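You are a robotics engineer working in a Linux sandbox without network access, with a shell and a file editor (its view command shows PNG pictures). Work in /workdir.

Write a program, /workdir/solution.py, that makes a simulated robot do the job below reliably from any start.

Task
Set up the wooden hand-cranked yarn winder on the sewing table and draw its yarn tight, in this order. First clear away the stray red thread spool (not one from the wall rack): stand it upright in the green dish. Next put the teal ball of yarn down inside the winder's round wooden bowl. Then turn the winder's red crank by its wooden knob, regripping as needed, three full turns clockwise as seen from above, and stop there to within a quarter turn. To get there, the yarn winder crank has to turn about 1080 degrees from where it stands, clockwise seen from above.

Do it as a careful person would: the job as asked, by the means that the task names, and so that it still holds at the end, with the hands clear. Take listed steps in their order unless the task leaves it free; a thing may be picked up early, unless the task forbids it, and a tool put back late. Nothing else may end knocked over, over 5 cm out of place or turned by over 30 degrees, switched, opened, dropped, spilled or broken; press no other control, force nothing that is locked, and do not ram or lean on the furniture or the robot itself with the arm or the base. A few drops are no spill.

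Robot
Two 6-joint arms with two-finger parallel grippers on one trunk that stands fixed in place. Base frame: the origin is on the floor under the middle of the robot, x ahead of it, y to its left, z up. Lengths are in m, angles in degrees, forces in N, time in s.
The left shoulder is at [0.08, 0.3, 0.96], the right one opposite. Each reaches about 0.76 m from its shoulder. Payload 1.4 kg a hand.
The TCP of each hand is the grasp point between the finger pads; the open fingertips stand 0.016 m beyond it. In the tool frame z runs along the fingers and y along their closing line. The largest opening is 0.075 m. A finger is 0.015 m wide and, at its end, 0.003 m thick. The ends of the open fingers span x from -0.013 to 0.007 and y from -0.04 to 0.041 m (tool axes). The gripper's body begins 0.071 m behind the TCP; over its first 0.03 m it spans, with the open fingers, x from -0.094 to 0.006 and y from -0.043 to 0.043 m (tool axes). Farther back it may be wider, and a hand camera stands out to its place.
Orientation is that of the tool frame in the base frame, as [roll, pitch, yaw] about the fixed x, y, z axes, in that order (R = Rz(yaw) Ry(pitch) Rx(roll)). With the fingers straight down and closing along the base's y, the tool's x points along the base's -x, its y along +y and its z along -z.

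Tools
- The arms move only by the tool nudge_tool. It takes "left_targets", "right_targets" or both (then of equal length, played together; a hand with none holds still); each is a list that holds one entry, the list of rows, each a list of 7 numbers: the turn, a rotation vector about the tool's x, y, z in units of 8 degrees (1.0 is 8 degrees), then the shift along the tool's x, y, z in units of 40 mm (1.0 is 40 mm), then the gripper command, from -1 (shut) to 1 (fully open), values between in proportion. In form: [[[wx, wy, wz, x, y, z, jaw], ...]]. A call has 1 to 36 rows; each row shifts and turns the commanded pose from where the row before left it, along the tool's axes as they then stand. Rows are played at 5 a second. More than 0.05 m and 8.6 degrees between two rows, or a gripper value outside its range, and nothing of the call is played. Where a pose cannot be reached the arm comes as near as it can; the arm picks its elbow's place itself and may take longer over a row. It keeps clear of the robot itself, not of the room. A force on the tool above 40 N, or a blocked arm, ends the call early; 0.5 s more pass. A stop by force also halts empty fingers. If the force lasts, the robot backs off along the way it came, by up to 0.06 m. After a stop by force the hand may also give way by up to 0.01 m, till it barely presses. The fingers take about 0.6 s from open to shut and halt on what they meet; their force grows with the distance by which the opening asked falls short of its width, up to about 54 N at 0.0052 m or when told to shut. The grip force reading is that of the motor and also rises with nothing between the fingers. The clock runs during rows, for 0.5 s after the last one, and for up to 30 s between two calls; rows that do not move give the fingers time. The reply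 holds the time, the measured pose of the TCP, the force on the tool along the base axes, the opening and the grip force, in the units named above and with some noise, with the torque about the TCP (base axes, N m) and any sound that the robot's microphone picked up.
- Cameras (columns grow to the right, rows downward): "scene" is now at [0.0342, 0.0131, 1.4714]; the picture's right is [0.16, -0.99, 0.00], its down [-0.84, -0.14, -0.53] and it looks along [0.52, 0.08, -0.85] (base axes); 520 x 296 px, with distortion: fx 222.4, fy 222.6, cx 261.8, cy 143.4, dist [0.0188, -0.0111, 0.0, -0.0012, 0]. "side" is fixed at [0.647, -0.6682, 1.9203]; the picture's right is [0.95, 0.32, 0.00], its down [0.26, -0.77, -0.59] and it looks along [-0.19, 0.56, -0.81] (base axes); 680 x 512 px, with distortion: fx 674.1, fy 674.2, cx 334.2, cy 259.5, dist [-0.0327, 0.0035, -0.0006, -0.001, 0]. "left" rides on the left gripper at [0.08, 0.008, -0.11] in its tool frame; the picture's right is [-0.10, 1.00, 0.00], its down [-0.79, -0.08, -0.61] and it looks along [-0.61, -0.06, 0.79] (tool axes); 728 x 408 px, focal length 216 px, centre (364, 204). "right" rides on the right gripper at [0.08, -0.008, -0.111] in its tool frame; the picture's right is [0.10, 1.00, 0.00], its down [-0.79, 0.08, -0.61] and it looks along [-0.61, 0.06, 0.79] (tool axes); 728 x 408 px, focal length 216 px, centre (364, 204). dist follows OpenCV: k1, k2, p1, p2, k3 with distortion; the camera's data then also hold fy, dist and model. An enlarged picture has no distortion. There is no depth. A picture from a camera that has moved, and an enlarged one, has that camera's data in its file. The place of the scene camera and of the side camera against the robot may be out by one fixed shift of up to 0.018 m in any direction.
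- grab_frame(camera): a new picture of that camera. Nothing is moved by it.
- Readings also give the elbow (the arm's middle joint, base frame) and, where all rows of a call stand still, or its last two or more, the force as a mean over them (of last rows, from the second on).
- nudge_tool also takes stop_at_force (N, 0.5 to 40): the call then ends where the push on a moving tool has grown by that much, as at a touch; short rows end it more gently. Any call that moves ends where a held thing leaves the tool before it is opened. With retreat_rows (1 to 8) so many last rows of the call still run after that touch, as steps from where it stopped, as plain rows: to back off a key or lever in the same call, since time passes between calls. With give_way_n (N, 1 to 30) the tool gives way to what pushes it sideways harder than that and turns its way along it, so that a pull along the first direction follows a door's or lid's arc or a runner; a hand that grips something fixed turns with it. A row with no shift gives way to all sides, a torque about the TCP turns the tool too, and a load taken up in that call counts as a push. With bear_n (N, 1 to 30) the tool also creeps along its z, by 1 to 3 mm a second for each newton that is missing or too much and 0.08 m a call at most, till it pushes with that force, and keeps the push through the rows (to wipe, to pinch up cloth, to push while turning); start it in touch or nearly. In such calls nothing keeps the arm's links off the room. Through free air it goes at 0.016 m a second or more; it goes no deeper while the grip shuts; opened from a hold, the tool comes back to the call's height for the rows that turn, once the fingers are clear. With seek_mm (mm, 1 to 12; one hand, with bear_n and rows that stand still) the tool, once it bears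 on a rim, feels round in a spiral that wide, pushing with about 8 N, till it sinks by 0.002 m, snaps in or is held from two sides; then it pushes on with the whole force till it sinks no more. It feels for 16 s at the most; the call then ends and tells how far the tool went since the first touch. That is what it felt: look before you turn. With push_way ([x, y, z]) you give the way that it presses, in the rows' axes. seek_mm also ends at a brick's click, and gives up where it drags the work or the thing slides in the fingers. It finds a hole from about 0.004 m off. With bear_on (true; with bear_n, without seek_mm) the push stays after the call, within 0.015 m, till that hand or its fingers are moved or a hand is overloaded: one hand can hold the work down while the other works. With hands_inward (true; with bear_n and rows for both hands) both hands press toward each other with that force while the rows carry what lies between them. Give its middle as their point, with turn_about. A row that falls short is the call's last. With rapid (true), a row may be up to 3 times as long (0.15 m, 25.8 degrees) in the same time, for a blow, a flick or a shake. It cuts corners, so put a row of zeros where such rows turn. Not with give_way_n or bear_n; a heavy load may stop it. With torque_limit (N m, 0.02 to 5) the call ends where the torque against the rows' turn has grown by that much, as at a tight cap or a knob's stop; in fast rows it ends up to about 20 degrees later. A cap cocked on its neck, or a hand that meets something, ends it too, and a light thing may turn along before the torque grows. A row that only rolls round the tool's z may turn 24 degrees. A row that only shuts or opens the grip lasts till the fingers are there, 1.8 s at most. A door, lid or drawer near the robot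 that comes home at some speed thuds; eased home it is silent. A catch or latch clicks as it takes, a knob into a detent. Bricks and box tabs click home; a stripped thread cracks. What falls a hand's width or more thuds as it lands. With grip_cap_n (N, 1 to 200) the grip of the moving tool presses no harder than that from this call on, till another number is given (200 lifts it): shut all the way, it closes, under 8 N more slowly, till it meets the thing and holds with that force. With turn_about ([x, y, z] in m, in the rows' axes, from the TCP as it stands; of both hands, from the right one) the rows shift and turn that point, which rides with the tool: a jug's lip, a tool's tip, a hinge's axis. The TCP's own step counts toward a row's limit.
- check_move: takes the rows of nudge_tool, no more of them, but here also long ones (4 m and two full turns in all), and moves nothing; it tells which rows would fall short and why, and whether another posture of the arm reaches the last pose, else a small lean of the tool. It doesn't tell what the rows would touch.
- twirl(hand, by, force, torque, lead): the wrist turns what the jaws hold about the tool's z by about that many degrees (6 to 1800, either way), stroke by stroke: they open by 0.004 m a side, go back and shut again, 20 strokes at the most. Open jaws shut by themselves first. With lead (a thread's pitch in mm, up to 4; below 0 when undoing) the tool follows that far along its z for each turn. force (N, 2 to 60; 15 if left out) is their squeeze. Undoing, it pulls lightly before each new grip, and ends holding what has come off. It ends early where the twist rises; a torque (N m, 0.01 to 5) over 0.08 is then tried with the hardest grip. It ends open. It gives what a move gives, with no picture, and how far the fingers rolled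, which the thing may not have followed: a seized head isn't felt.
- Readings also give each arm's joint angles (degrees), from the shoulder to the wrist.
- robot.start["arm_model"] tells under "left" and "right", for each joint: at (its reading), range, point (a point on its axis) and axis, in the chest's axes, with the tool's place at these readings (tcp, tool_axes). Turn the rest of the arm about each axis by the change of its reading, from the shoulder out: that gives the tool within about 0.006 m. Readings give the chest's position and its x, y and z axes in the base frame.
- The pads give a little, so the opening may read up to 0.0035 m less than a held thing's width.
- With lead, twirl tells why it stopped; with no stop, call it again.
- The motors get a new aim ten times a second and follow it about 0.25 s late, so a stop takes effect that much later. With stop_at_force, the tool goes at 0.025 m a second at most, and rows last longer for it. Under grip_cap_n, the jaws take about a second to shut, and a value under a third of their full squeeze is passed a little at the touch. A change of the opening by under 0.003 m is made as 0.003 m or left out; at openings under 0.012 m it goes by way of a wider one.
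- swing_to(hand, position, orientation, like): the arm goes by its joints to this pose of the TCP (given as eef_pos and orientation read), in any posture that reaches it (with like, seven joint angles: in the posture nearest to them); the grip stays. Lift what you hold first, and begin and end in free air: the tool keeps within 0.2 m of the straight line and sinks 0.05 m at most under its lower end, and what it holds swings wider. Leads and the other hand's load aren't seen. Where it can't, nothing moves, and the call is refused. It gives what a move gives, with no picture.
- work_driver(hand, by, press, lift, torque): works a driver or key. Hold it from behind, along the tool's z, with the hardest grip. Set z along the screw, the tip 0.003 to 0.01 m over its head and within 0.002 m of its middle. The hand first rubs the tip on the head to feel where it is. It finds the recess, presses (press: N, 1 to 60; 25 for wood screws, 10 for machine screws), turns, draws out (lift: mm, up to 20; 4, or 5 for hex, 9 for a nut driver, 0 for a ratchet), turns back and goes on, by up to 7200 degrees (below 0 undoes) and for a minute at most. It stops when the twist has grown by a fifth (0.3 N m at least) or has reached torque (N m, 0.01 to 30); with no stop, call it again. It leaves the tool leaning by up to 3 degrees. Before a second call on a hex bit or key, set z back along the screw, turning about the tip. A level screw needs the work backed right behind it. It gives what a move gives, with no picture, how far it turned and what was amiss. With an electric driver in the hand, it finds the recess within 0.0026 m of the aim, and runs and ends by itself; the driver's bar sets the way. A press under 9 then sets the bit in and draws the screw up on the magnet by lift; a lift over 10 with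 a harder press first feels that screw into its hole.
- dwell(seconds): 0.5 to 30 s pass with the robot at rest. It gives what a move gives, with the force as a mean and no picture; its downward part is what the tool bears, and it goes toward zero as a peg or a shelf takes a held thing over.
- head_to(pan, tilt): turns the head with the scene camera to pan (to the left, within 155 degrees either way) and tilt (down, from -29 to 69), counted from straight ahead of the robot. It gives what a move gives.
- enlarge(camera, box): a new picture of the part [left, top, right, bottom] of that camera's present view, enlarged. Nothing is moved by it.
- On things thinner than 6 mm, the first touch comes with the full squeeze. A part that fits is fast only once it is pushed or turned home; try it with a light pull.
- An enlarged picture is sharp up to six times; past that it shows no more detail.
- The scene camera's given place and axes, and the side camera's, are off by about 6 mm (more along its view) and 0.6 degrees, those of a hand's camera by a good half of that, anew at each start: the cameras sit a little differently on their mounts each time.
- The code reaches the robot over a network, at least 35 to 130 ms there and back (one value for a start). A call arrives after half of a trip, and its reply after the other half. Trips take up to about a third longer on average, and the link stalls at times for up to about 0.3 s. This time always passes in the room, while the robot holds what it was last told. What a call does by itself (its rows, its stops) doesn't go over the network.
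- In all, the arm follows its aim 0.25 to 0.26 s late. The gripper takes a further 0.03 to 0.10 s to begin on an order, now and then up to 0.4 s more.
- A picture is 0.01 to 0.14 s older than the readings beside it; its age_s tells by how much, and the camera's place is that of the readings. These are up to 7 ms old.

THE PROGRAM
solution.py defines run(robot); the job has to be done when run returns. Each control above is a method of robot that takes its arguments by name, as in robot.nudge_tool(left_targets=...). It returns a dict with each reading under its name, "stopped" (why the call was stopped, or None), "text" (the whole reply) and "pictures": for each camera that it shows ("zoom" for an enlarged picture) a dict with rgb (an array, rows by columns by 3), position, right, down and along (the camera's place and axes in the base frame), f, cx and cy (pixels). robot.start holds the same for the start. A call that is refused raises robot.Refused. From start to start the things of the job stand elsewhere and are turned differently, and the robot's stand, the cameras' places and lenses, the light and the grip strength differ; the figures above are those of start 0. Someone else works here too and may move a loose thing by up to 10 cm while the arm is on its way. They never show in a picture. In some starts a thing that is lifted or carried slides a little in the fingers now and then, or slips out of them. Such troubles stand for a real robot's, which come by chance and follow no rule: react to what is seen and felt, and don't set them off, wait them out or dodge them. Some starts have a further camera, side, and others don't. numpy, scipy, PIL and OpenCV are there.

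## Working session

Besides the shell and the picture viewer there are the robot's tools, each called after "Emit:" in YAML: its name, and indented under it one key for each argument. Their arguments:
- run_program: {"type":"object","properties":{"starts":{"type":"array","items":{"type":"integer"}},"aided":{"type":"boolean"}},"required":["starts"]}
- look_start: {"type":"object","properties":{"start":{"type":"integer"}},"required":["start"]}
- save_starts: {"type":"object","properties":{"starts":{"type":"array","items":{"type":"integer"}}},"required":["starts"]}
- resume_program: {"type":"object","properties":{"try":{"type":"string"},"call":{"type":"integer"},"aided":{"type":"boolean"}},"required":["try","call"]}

Start 0 reads:
t: 0.0
left_eef_pos: [0.3964, 0.3012, 0.8856]
left_orientation: [-179.7, 0.0, -179.9]
left_ft_force: [0.5, 0.0, 1.1]
left_torque: [0.03, -0.03, -0.02]
left_finger_gap: 0.075
left_grip_force: 0.1
left_joint angles: [-0.3, 26.6, 0.0, 93.3, 60.1, 89.7, -0.2]
left_elbow: [0.1979, 0.3009, 1.196]
right_eef_pos: [0.3978, -0.2985, 0.8842]
right_orientation: [-179.7, 0.1, -179.4]
right_ft_force: [-0.4, 0.3, -0.7]
right_torque: [0.0, -0.02, 0.03]
right_finger_gap: 0.075
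right_grip_force: 0.1
right_joint angles: [0.4, 26.8, 0.0, 93.3, 59.8, 90.3, -0.2]
right_elbow: [0.1991, -0.2989, 1.1961]
chest position: [0.0, -0.0, 0.9599]
chest axes: [[1.0, 0.0, 0.0], [0.0, 1.0, 0.0], [0.0, 0.0, 1.0]]
head pan, tilt: [9.2, 58.2]
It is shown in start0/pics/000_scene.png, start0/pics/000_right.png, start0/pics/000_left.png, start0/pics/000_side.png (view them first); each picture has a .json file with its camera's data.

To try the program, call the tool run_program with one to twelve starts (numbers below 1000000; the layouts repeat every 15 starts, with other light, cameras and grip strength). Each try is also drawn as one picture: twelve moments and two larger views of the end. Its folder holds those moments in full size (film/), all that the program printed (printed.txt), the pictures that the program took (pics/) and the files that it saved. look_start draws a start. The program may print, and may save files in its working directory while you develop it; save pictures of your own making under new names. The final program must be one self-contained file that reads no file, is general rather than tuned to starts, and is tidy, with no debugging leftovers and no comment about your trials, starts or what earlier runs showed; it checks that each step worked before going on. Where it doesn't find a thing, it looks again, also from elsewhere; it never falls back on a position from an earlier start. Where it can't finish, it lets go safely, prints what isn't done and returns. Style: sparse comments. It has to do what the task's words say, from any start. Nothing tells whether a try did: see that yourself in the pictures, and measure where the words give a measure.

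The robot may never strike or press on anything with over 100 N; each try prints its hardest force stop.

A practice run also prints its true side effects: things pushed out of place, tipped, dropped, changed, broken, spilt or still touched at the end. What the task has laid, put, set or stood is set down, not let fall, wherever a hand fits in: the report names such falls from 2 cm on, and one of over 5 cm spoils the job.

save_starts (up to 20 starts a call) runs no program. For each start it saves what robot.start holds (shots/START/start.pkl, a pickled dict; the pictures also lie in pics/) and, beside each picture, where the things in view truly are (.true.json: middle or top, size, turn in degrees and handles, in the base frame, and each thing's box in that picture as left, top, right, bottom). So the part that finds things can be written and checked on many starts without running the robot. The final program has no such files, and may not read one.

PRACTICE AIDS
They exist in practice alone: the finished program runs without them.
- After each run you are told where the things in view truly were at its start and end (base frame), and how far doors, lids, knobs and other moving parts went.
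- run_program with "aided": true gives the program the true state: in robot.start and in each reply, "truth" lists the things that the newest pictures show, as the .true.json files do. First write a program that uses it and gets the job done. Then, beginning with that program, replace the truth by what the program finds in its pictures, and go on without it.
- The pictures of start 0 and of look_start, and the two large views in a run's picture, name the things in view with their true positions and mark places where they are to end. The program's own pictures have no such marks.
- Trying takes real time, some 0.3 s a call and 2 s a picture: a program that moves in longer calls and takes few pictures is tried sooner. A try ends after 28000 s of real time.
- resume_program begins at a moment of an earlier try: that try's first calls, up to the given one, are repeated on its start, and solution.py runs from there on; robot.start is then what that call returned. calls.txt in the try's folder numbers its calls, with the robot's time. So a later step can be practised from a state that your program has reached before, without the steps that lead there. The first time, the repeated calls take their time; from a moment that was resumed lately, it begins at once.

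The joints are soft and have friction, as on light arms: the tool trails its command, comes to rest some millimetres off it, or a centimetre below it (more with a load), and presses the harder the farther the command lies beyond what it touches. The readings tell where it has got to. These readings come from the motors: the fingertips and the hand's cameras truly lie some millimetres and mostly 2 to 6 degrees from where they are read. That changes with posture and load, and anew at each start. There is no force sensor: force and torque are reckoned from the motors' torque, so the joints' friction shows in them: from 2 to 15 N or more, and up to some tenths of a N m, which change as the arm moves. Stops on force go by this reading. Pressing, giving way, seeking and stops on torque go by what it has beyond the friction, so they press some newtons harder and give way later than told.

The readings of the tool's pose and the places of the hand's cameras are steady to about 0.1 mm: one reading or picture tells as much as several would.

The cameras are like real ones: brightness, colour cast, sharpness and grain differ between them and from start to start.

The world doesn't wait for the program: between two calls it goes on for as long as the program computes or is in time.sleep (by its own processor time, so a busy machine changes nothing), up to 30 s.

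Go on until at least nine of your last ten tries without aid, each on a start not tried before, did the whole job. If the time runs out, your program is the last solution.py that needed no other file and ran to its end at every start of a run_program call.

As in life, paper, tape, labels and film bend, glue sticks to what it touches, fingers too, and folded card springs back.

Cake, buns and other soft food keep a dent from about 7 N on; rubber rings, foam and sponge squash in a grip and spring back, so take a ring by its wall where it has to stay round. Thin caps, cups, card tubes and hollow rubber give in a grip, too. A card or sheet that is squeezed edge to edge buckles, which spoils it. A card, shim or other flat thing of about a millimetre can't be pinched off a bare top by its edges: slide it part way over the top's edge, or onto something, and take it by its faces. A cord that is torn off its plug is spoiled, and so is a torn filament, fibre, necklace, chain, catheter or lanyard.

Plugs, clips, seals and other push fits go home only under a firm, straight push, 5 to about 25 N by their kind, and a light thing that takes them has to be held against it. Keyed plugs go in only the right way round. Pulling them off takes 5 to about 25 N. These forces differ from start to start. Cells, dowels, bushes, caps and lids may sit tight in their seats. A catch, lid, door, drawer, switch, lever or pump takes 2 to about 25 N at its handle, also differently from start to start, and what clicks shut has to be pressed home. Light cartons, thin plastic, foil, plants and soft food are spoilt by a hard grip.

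```bash
cd /workdir; ls -laR . | head -50; cat start0/pics/*.json; nproc; python3 -V
```

```text
.:
total 16
drwxr-xr-x  4 agent agent 4096 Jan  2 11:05 .
drwxr-xr-x 22 root  root  4096 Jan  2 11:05 ..
drwxr-xr-x  2 agent agent 4096 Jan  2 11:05 pics
drwxr-xr-x  3 agent agent 4096 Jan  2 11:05 start0

./pics:
total 8
drwxr-xr-x 2 agent agent 4096 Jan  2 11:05 .
drwxr-xr-x 4 agent agent 4096 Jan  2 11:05 ..

./start0:
total 12
drwxr-xr-x 3 agent agent 4096 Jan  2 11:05 .
drwxr-xr-x 4 agent agent 4096 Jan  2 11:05 ..
drwxr-xr-x 2 agent agent 4096 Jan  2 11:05 pics

./start0/pics:
total 1616
drwxr-xr-x 2 agent agent   4096 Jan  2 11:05 .
drwxr-xr-x 3 agent agent   4096 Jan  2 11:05 ..
-rw-r--r-- 1 agent agent    199 Jan  1  1970 000_left.json
-rw-r--r-- 1 agent agent 436815 Jan  1  1970 000_left.png
-rw-r--r-- 1 agent agent    200 Jan  1  1970 000_right.json
-rw-r--r-- 1 agent agent 383854 Jan  1  1970 000_right.png
-rw-r--r-- 1 agent agent    273 Jan  1  1970 000_scene.json
-rw-r--r-- 1 agent agent 245599 Jan  1  1970 000_scene.png
-rw-r--r-- 1 agent agent    275 Jan  1  1970 000_side.json
-rw-r--r-- 1 agent agent 560450 Jan  1  1970 000_side.png
{"position": [0.3177, 0.3106, 0.996], "right": [0.0965, 0.9953, -0.0048], "down": [0.7879, -0.0734, 0.6114], "along": [0.6082, -0.0628, -0.7913], "f": 216.1, "cx": 364.0, "cy": 204.0, "age_s": 0.048}{"position": [0.3172, -0.3066, 0.9949], "right": [-0.1075, 0.9942, -0.0052], "down": [0.7856, 0.0881, 0.6124], "along": [0.6093, 0.0618, -0.7905], "f": 216.1, "cx": 364.0, "cy": 204.0, "age_s": 0.041}{"position": [0.0342, 0.0131, 1.4714], "right": [0.1605, -0.987, 0.0], "down": [-0.8386, -0.1364, -0.5274], "along": [0.5205, 0.0847, -0.8496], "f": 222.4, "cx": 261.8, "cy": 143.4, "fy": 222.6, "dist": [0.0188, -0.0111, 0.0, -0.0012, 0],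 "model": "radial", "age_s": 0.028}{"position": [0.647, -0.6682, 1.9203], "right": [0.9464, 0.323, 0.0], "down": [0.2615, -0.7662, -0.5869], "along": [-0.1896, 0.5555, -0.8096], "f": 674.1, "cx": 334.2, "cy": 259.5, "fy": 674.2, "dist": [-0.0327, 0.0035, -0.0006, -0.001, 0], "model": "radial", "age_s": 0.025}2
Python 3.13.15
```

View /workdir/start0/pics/000_scene.png

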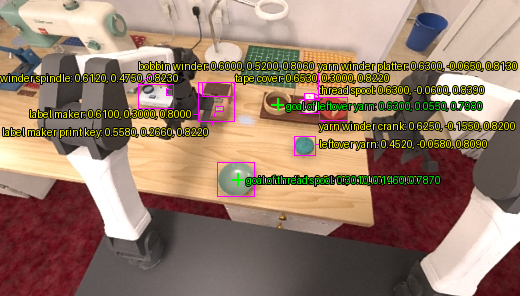

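View /workdir/start0/pics/000_side.png

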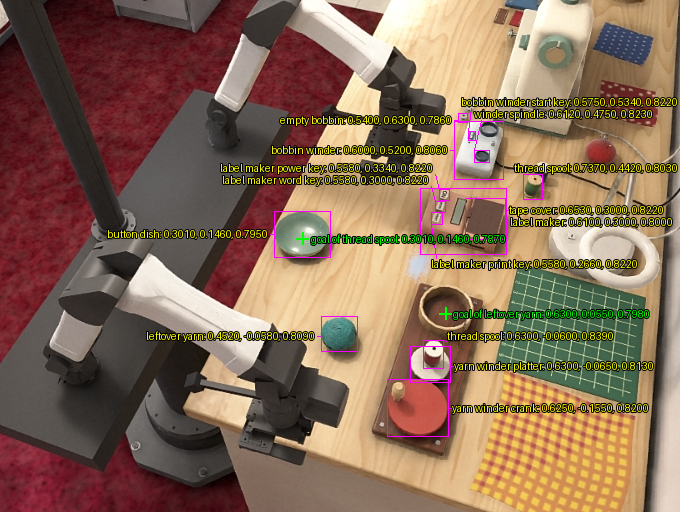

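View /workdir/start0/pics/000_left.png

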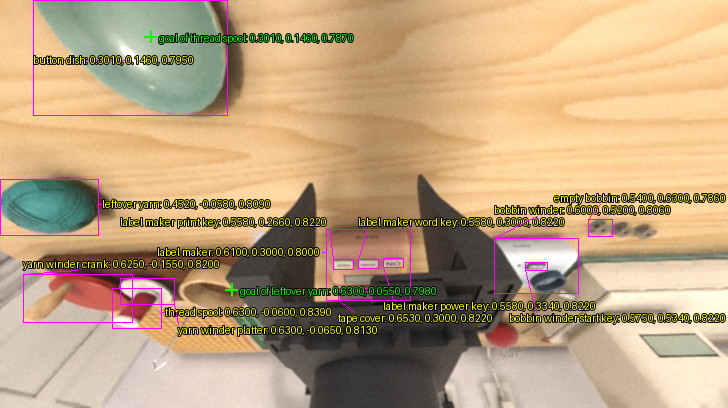

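View /workdir/start0/pics/000_right.png

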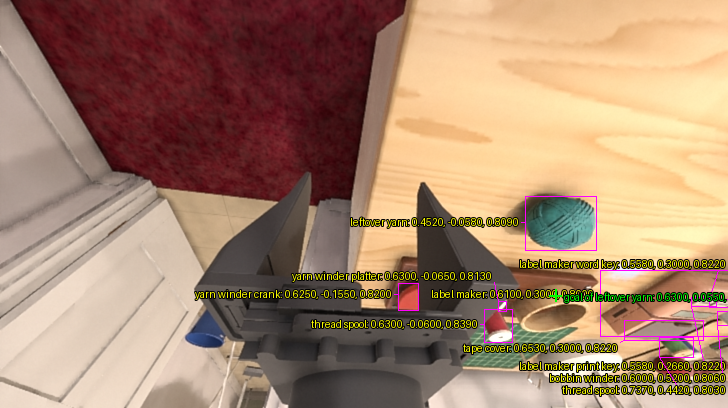

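Emit:
save_starts:
  starts: [0,1,2,3,4,5,6,7,8,9,10,11,12,13,14,15,16,17,18,19]

```text
shots/0: start.pkl, pics/000_scene.true.json, pics/000_right.true.json, pics/000_left.true.json, pics/000_side.true.json
shots/1: start.pkl, pics/000_scene.true.json, pics/000_right.true.json, pics/000_left.true.json, pics/000_side.true.json
shots/2: start.pkl, pics/000_scene.true.json, pics/000_right.true.json, pics/000_left.true.json, pics/000_side.true.json
shots/3: start.pkl, pics/000_scene.true.json, pics/000_right.true.json, pics/000_left.true.json, pics/000_side.true.json
shots/4: start.pkl, pics/000_scene.true.json, pics/000_right.true.json, pics/000_left.true.json, pics/000_side.true.json
shots/5: start.pkl, pics/000_scene.true.json, pics/000_right.true.json, pics/000_left.true.json, pics/000_side.true.json
shots/6: start.pkl, pics/000_scene.true.json, pics/000_right.true.json, pics/000_left.true.json, pics/000_side.true.json
shots/7: start.pkl, pics/000_scene.true.json, pics/000_right.true.json, pics/000_left.true.json, pics/000_side.true.json
shots/8: start.pkl, pics/000_scene.true.json, pics/000_right.true.json, pics/000_left.true.json, pics/000_side.true.json
shots/9: start.pkl, pics/000_scene.true.json, pics/000_right.true.json, pics/000_left.true.json, pics/000_side.true.json
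shots/10: start.pkl, pics/000_scene.true.json, pics/000_right.true.json, pics/000_left.true.json, pics/000_side.true.json
shots/11: start.pkl, pics/000_scene.true.json, pics/000_right.true.json, pics/000_left.true.json, pics/000_side.true.json
shots/12: start.pkl, pics/000_scene.true.json, pics/000_right.true.json, pics/000_left.true.json, pics/000_side.true.json
shots/13: start.pkl, pics/000_scene.true.json, pics/000_right.true.json, pics/000_left.true.json, pics/000_side.true.json
shots/14: start.pkl, pics/000_scene.true.json, pics/000_right.true.json, pics/000_left.true.json, pics/000_side.true.json
shots/15: start.pkl, pics/000_scene.true.json, pics/000_right.true.json, pics/000_left.true.json, pics/000_side.true.json
shots/16: start.pkl, pics/000_scene.true.json, pics/000_right.true.json, pics/000_left.true.json, pics/000_side.true.json
shots/17: start.pkl, pics/000_scene.true.json, pics/000_right.true.json, pics/000_left.true.json, pics/000_side.true.json
shots/18: start.pkl, pics/000_scene.true.json, pics/000_right.true.json, pics/000_left.true.json, pics/000_side.true.json
shots/19: start.pkl, pics/000_scene.true.json, pics/000_right.true.json, pics/000_left.true.json, pics/000_side.true.json
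```

```bash
cd /workdir; ls -R shots/0; python3 -c "
import pickle,json
s=pickle.load(open('shots/0/start.pkl','rb'))
for k,v in s.items():
    if k=='pictures':
        for c,p in v.items(): print(c,{a:(b.shape if a=='rgb' else b) for a,b in p.items()})
    else: print(k,':',v)
"; cat shots/0/pics/000_side.true.json; cat shots/0/pics/000_scene.true.json
```

```text
shots/0:
pics
start.pkl

shots/0/pics:
000_left.json
000_left.png
000_left.true.json
000_right.json
000_right.png
000_right.true.json
000_scene.json
000_scene.png
000_scene.true.json
000_side.json
000_side.png
000_side.true.json
stopped : None
text : t: 0.0
left_eef_pos: [0.3964, 0.3012, 0.8856]
left_orientation: [-179.7, 0.0, -179.9]
left_ft_force: [0.5, 0.0, 1.1]
left_torque: [0.03, -0.03, -0.02]
left_finger_gap: 0.075
left_grip_force: 0.1
left_joint angles: [-0.3, 26.6, 0.0, 93.3, 60.1, 89.7, -0.2]
left_elbow: [0.1979, 0.3009, 1.196]
right_eef_pos: [0.3978, -0.2985, 0.8842]
right_orientation: [-179.7, 0.1, -179.4]
right_ft_force: [-0.4, 0.3, -0.7]
right_torque: [0.0, -0.02, 0.03]
right_finger_gap: 0.075
right_grip_force: 0.1
right_joint angles: [0.4, 26.8, 0.0, 93.3, 59.8, 90.3, -0.2]
right_elbow: [0.1991, -0.2989, 1.1961]
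chest position: [0.0, -0.0, 0.9599]
chest axes: [[1.0, 0.0, 0.0], [0.0, 1.0, 0.0], [0.0, 0.0, 1.0]]
head pan, tilt: [9.2, 58.2]
t : 0.0
left_eef_pos : [0.3964, 0.3012, 0.8856]
left_orientation : [-179.7, 0.0, -179.9]
left_ft_force : [0.5, 0.0, 1.1]
left_torque : [0.03, -0.03, -0.02]
left_finger_gap : 0.075
left_grip_force : 0.1
left_joint angles : [-0.3, 26.6, 0.0, 93.3, 60.1, 89.7, -0.2]
left_elbow : [0.1979, 0.3009, 1.196]
right_eef_pos : [0.3978, -0.2985, 0.8842]
right_orientation : [-179.7, 0.1, -179.4]
right_ft_force : [-0.4, 0.3, -0.7]
right_torque : [0.0, -0.02, 0.03]
right_finger_gap : 0.075
right_grip_force : 0.1
right_joint angles : [0.4, 26.8, 0.0, 93.3, 59.8, 90.3, -0.2]
right_elbow : [0.1991, -0.2989, 1.1961]
chest position : [0.0, -0.0, 0.9599]
chest axes : [[1.0, 0.0, 0.0], [0.0, 1.0, 0.0], [0.0, 0.0, 1.0]]
head pan, tilt : [9.2, 58.2]
scene {'position': array([0.0342, 0.0131, 1.4714]), 'right': array([ 0.1605, -0.987 ,  0.    ]), 'down': array([-0.8386, -0.1364, -0.5274]), 'along': array([ 0.5205,  0.0847, -0.8496]), 'f': 222.4, 'cx': 261.8, 'cy': 143.4, 'fy': 222.6, 'dist': array([ 0.0188, -0.0111,  0.    , -0.0012,  0.    ]), 'model': 'radial', 'age_s': 0.028, 'rgb': (296, 520, 3)}
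right {'position': array([ 0.3172, -0.3066,  0.9949]), 'right': array([-0.1075,  0.9942, -0.0052]), 'down': array([0.7856, 0.0881, 0.6124]), 'along': array([ 0.6093,  0.0618, -0.7905]), 'f': 216.1, 'cx': 364.0, 'cy': 204.0, 'age_s': 0.041, 'rgb': (408, 728, 3)}
left {'position': array([0.3177, 0.3106, 0.996 ]), 'right': array([ 0.0965,  0.9953, -0.0048]), 'down': array([ 0.7879, -0.0734,  0.6114]), 'along': array([ 0.6082, -0.0628, -0.7913]), 'f': 216.1, 'cx': 364.0, 'cy': 204.0, 'age_s': 0.048, 'rgb': (408, 728, 3)}
side {'position': array([ 0.647 , -0.6682,  1.9203]), 'right': array([0.9464, 0.323 , 0.    ]), 'down': array([ 0.2615, -0.7662, -0.5869]), 'along': array([-0.1896,  0.5555, -0.8096]), 'f': 674.1, 'cx': 334.2, 'cy': 259.5, 'fy': 674.2, 'dist': array([-0.0327,  0.0035, -0.0006, -0.001 ,  0.    ]), 'model': 'radial', 'age_s': 0.025, 'rgb': (512, 680, 3)}
arm_model : {'left': {'at': [-0.29, 26.63, 0.0, 93.31, 60.07, 89.72, -0.24], 'range': [[-148.0, 173.0], [-88.0, 118.0], [0.0, 0.0], [2.0, 175.0], [-88.0, 88.0], [2.0, 178.0], [-118.0, 118.0]], 'point': [[0.06, 0.3, -0.0409], [0.08, 0.3001, 0.0], [0.08, 0.3001, 0.0], [0.1983, 0.3007, 0.236], [0.4406, 0.3019, 0.1657], [0.4801, 0.3021, 0.0917], [0.4405, 0.3018, 0.0564]], 'axis': [[0.0, 0.0, -1.0], [-0.0051, 1.0, 0.0], [0.0, 0.0, 0.0], [-0.0051, 1.0, 0.0], [-0.0051, 1.0, 0.0], [1.0, 0.0051, -0.0002], [0.0002, 0.0048, 1.0]], 'slides': [False, False, False, False, False, False, False], 'tcp': [0.3965, 0.3011, -0.0746], 'tool_axes': [[-1.0, -0.0009, 0.0002], [-0.0009, 1.0, -0.0048], [-0.0002, -0.0048, -1.0]]}, 'right': {'at': [0.39, 26.81, 0.0, 93.31, 59.76, 90.3, -0.17], 'range': [[-148.0, 173.0], [-88.0, 118.0], [0.0, 0.0], [2.0, 175.0], [-88.0, 88.0], [2.0, 178.0], [-118.0, 118.0]], 'point': [[0.06, -0.3, -0.0409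], [0.08, -0.2998, 0.0], [0.08, -0.2998, 0.0], [0.1991, -0.299, 0.2356], [0.4411, -0.2974, 0.1646], [0.4807, -0.2971, 0.0906], [0.4413, -0.2976, 0.0553]], 'axis': [[0.0, 0.0, 1.0], [-0.0069, 1.0, 0.0], [0.0, 0.0, 0.0], [-0.0069, 1.0, 0.0], [-0.0069, 1.0, 0.0], [-1.0, -0.0069, -0.0021], [0.0021, -0.0052, -1.0]], 'slides': [False, False, False, False, False, False, False], 'tcp': [0.3976, -0.2987, -0.0758], 'tool_axes': [[-1.0, -0.0099, -0.0021], [-0.0098, 0.9999, -0.0052], [0.0021, -0.0052, -1.0]]}}
{"time_s": 0.0, "things": [{"name": "thread spool", "centre": [0.63, -0.06, 0.839], "size": [0.032, 0.03, 0.046], "yaw": 90.0, "tilt": 0, "foot_top_z": [0.816, 0.862], "box": [423, 340, 443, 368]}, {"name": "button dish", "centre": [0.301, 0.146, 0.795], "size": [0.116, 0.11, 0.029], "yaw": -160.0, "tilt": 0, "foot_top_z": [0.78, 0.809], "box": [274, 211, 330, 257]}, {"name": "leftover yarn", "centre": [0.452, -0.058, 0.809], "size": [0.068, 0.068, 0.057], "yaw": 160.0, "tilt": 0, "foot_top_z": [0.78, 0.837], "box": [321, 316, 357, 351]}, {"name": "yarn bowl", "top": [0.63, 0.055, 0.798], "size": [0.09, 0.09], "yaw": -90.0}, {"name": "yarn winder crank", "centre": [0.625, -0.155, 0.82], "handles": [[0.592, -0.155, 0.855]], "moves": "turns", "axis": [0.0, 0.0, -1.0], "pivot": [0.63, -0.155, 0.81], "now": 90.0, "shut_open": [0.0, 360.0], "box": [387, 379, 448, 436]}, {"name": "label maker word key", "centre": [0.558, 0.3, 0.822], "handles": [[0.558, 0.3, 0.824]], "moves": "slides", "axis": [0.0, 0.0, -1.0], "now": -0.0, "shut_open": [0.0, 0.002], "box": [435, 201, 445, 212]}, {"name": "label maker power key", "centre": [0.558, 0.334, 0.822], "handles": [[0.558, 0.334, 0.824]], "moves": "slides", "axis": [0.0, 0.0, -1.0], "now": -0.0, "shut_open": [0.0, 0.002], "box": [439, 189,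 449, 200]}, {"name": "label maker print key", "centre": [0.558, 0.266, 0.822], "handles": [[0.558, 0.266, 0.824]], "moves": "slides", "axis": [0.0, 0.0, -1.0], "now": -0.0, "shut_open": [0.0, 0.002], "box": [431, 212, 442, 224]}, {"name": "label maker", "centre": [0.61, 0.3, 0.8], "size": [0.115, 0.16, 0.04], "yaw": -90.0, "tilt": 0, "foot_top_z": [0.78, 0.82], "box": [420, 188, 506, 254]}, {"name": "tape cover", "centre": [0.653, 0.3, 0.822], "handles": [[0.62, 0.3, 0.827]], "moves": "turns", "axis": [0.0, 1.0, 0.0], "pivot": [0.689, 0.3, 0.822], "now": -0.0, "shut_open": [0.0, 100.0], "box": [465, 198, 505, 239]}, {"name": "winder spindle", "centre": [0.612, 0.475, 0.823], "moves": "turns", "axis": [0.0, 0.0, 1.0], "pivot": [0.612, 0.475, 0.82], "now": 0.0, "shut_open": [0.0, 360.0], "box": [474, 150, 489, 162]}, {"name": "bobbin winder start key", "centre": [0.575, 0.534, 0.822], "handles": [[0.575, 0.534, 0.824]], "moves": "slides", "axis": [0.0, 0.0, -1.0], "now": -0.0, "shut_open": [0.0, 0.002], "box": [468, 131, 475, 140]}, {"name": "bobbin winder", "centre": [0.6, 0.52, 0.806], "size": [0.15, 0.085, 0.052], "yaw": -90.0, "tilt": 0, "foot_top_z": [0.78, 0.832], "box": [454, 121, 503, 179]}, {"name": "yarn winder platter", "centre": [0.63, -0.065, 0.813], "moves": "turns", "axis": [0.0, 0.0, 1.0], "pivot": [0.63, -0.065, 0.81], "now": 270.0, "shut_open": [0.0, 360.0], "box": [410, 346, 450, 382]}, {"name": "empty bobbin", "centre": [0.54, 0.63, 0.786], "size": [0.021, 0.02, 0.012], "yaw": 90.0, "tilt": 0, "foot_top_z": [0.78, 0.792], "box": [458, 113, 467, 122]}, {"name": "thread spool", "centre": [0.737, 0.442, 0.803], "size": [0.032, 0.03, 0.046], "yaw": -64.0, "tilt": 0, "foot_top_z": [0.78, 0.826], "box": [523, 174, 542, 199]}]}{"time_s": 0.0, "things": [{"name":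 "thread spool", "centre": [0.63, -0.06, 0.839], "size": [0.032, 0.03, 0.046], "yaw": 90.0, "tilt": 0, "foot_top_z": [0.816, 0.862], "box": [304, 93, 314, 108]}, {"name": "button dish", "centre": [0.301, 0.146, 0.795], "size": [0.116, 0.11, 0.029], "yaw": -160.0, "tilt": 0, "foot_top_z": [0.78, 0.809], "box": [217, 162, 254, 196]}, {"name": "leftover yarn", "centre": [0.452, -0.058, 0.809], "size": [0.068, 0.068, 0.057], "yaw": 160.0, "tilt": 0, "foot_top_z": [0.78, 0.837], "box": [294, 136, 315, 155]}, {"name": "yarn bowl", "top": [0.63, 0.055, 0.798], "size": [0.09, 0.09], "yaw": -90.0}, {"name": "yarn winder crank", "centre": [0.625, -0.155, 0.82], "handles": [[0.592, -0.155, 0.855]], "moves": "turns", "axis": [0.0, 0.0, -1.0], "pivot": [0.63, -0.155, 0.81], "now": 90.0, "shut_open": [0.0, 360.0], "box": [319, 97, 347, 120]}, {"name": "label maker word key", "centre": [0.558, 0.3, 0.822], "handles": [[0.558, 0.3, 0.824]], "moves": "slides", "axis": [0.0, 0.0, -1.0], "now": -0.0, "shut_open": [0.0, 0.002]}, {"name": "label maker power key", "centre": [0.558, 0.334, 0.822], "handles": [[0.558, 0.334, 0.824]], "moves": "slides", "axis": [0.0, 0.0, -1.0], "now": -0.0, "shut_open": [0.0, 0.002]}, {"name": "label maker print key", "centre": [0.558, 0.266, 0.822], "handles": [[0.558, 0.266, 0.824]], "moves": "slides", "axis": [0.0, 0.0, -1.0], "now": -0.0, "shut_open": [0.0, 0.002], "box": [215, 106, 223, 111]}, {"name": "label maker", "centre": [0.61, 0.3, 0.8], "size": [0.115, 0.16, 0.04], "yaw": -90.0, "tilt": 0, "foot_top_z": [0.78, 0.82], "box": [198, 82, 234, 121]}, {"name": "tape cover", "centre": [0.653, 0.3, 0.822], "handles": [[0.62, 0.3, 0.827]], "moves": "turns", "axis": [0.0, 1.0, 0.0], "pivot": [0.689, 0.3, 0.822], "now": -0.0, "shut_open": [0.0, 100.0], "box":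 [202, 82, 231, 96]}, {"name": "winder spindle", "centre": [0.612, 0.475, 0.823], "moves": "turns", "axis": [0.0, 0.0, 1.0], "pivot": [0.612, 0.475, 0.82], "now": 0.0, "shut_open": [0.0, 360.0], "box": [166, 89, 171, 95]}, {"name": "bobbin winder start key", "centre": [0.575, 0.534, 0.822], "handles": [[0.575, 0.534, 0.824]], "moves": "slides", "axis": [0.0, 0.0, -1.0], "now": -0.0, "shut_open": [0.0, 0.002]}, {"name": "bobbin winder", "centre": [0.6, 0.52, 0.806], "size": [0.15, 0.085, 0.052], "yaw": -90.0, "tilt": 0, "foot_top_z": [0.78, 0.832], "box": [138, 84, 173, 108]}, {"name": "yarn winder platter", "centre": [0.63, -0.065, 0.813], "moves": "turns", "axis": [0.0, 0.0, 1.0], "pivot": [0.63, -0.065, 0.81], "now": 270.0, "shut_open": [0.0, 360.0], "box": [299, 99, 318, 113]}, {"name": "empty bobbin", "centre": [0.54, 0.63, 0.786], "size": [0.021, 0.02, 0.012], "yaw": 90.0, "tilt": 0, "foot_top_z": [0.78, 0.792]}, {"name": "thread spool", "centre": [0.737, 0.442, 0.803], "size": [0.032, 0.03, 0.046], "yaw": -64.0, "tilt": 0, "foot_top_z": [0.78, 0.826]}]}
```

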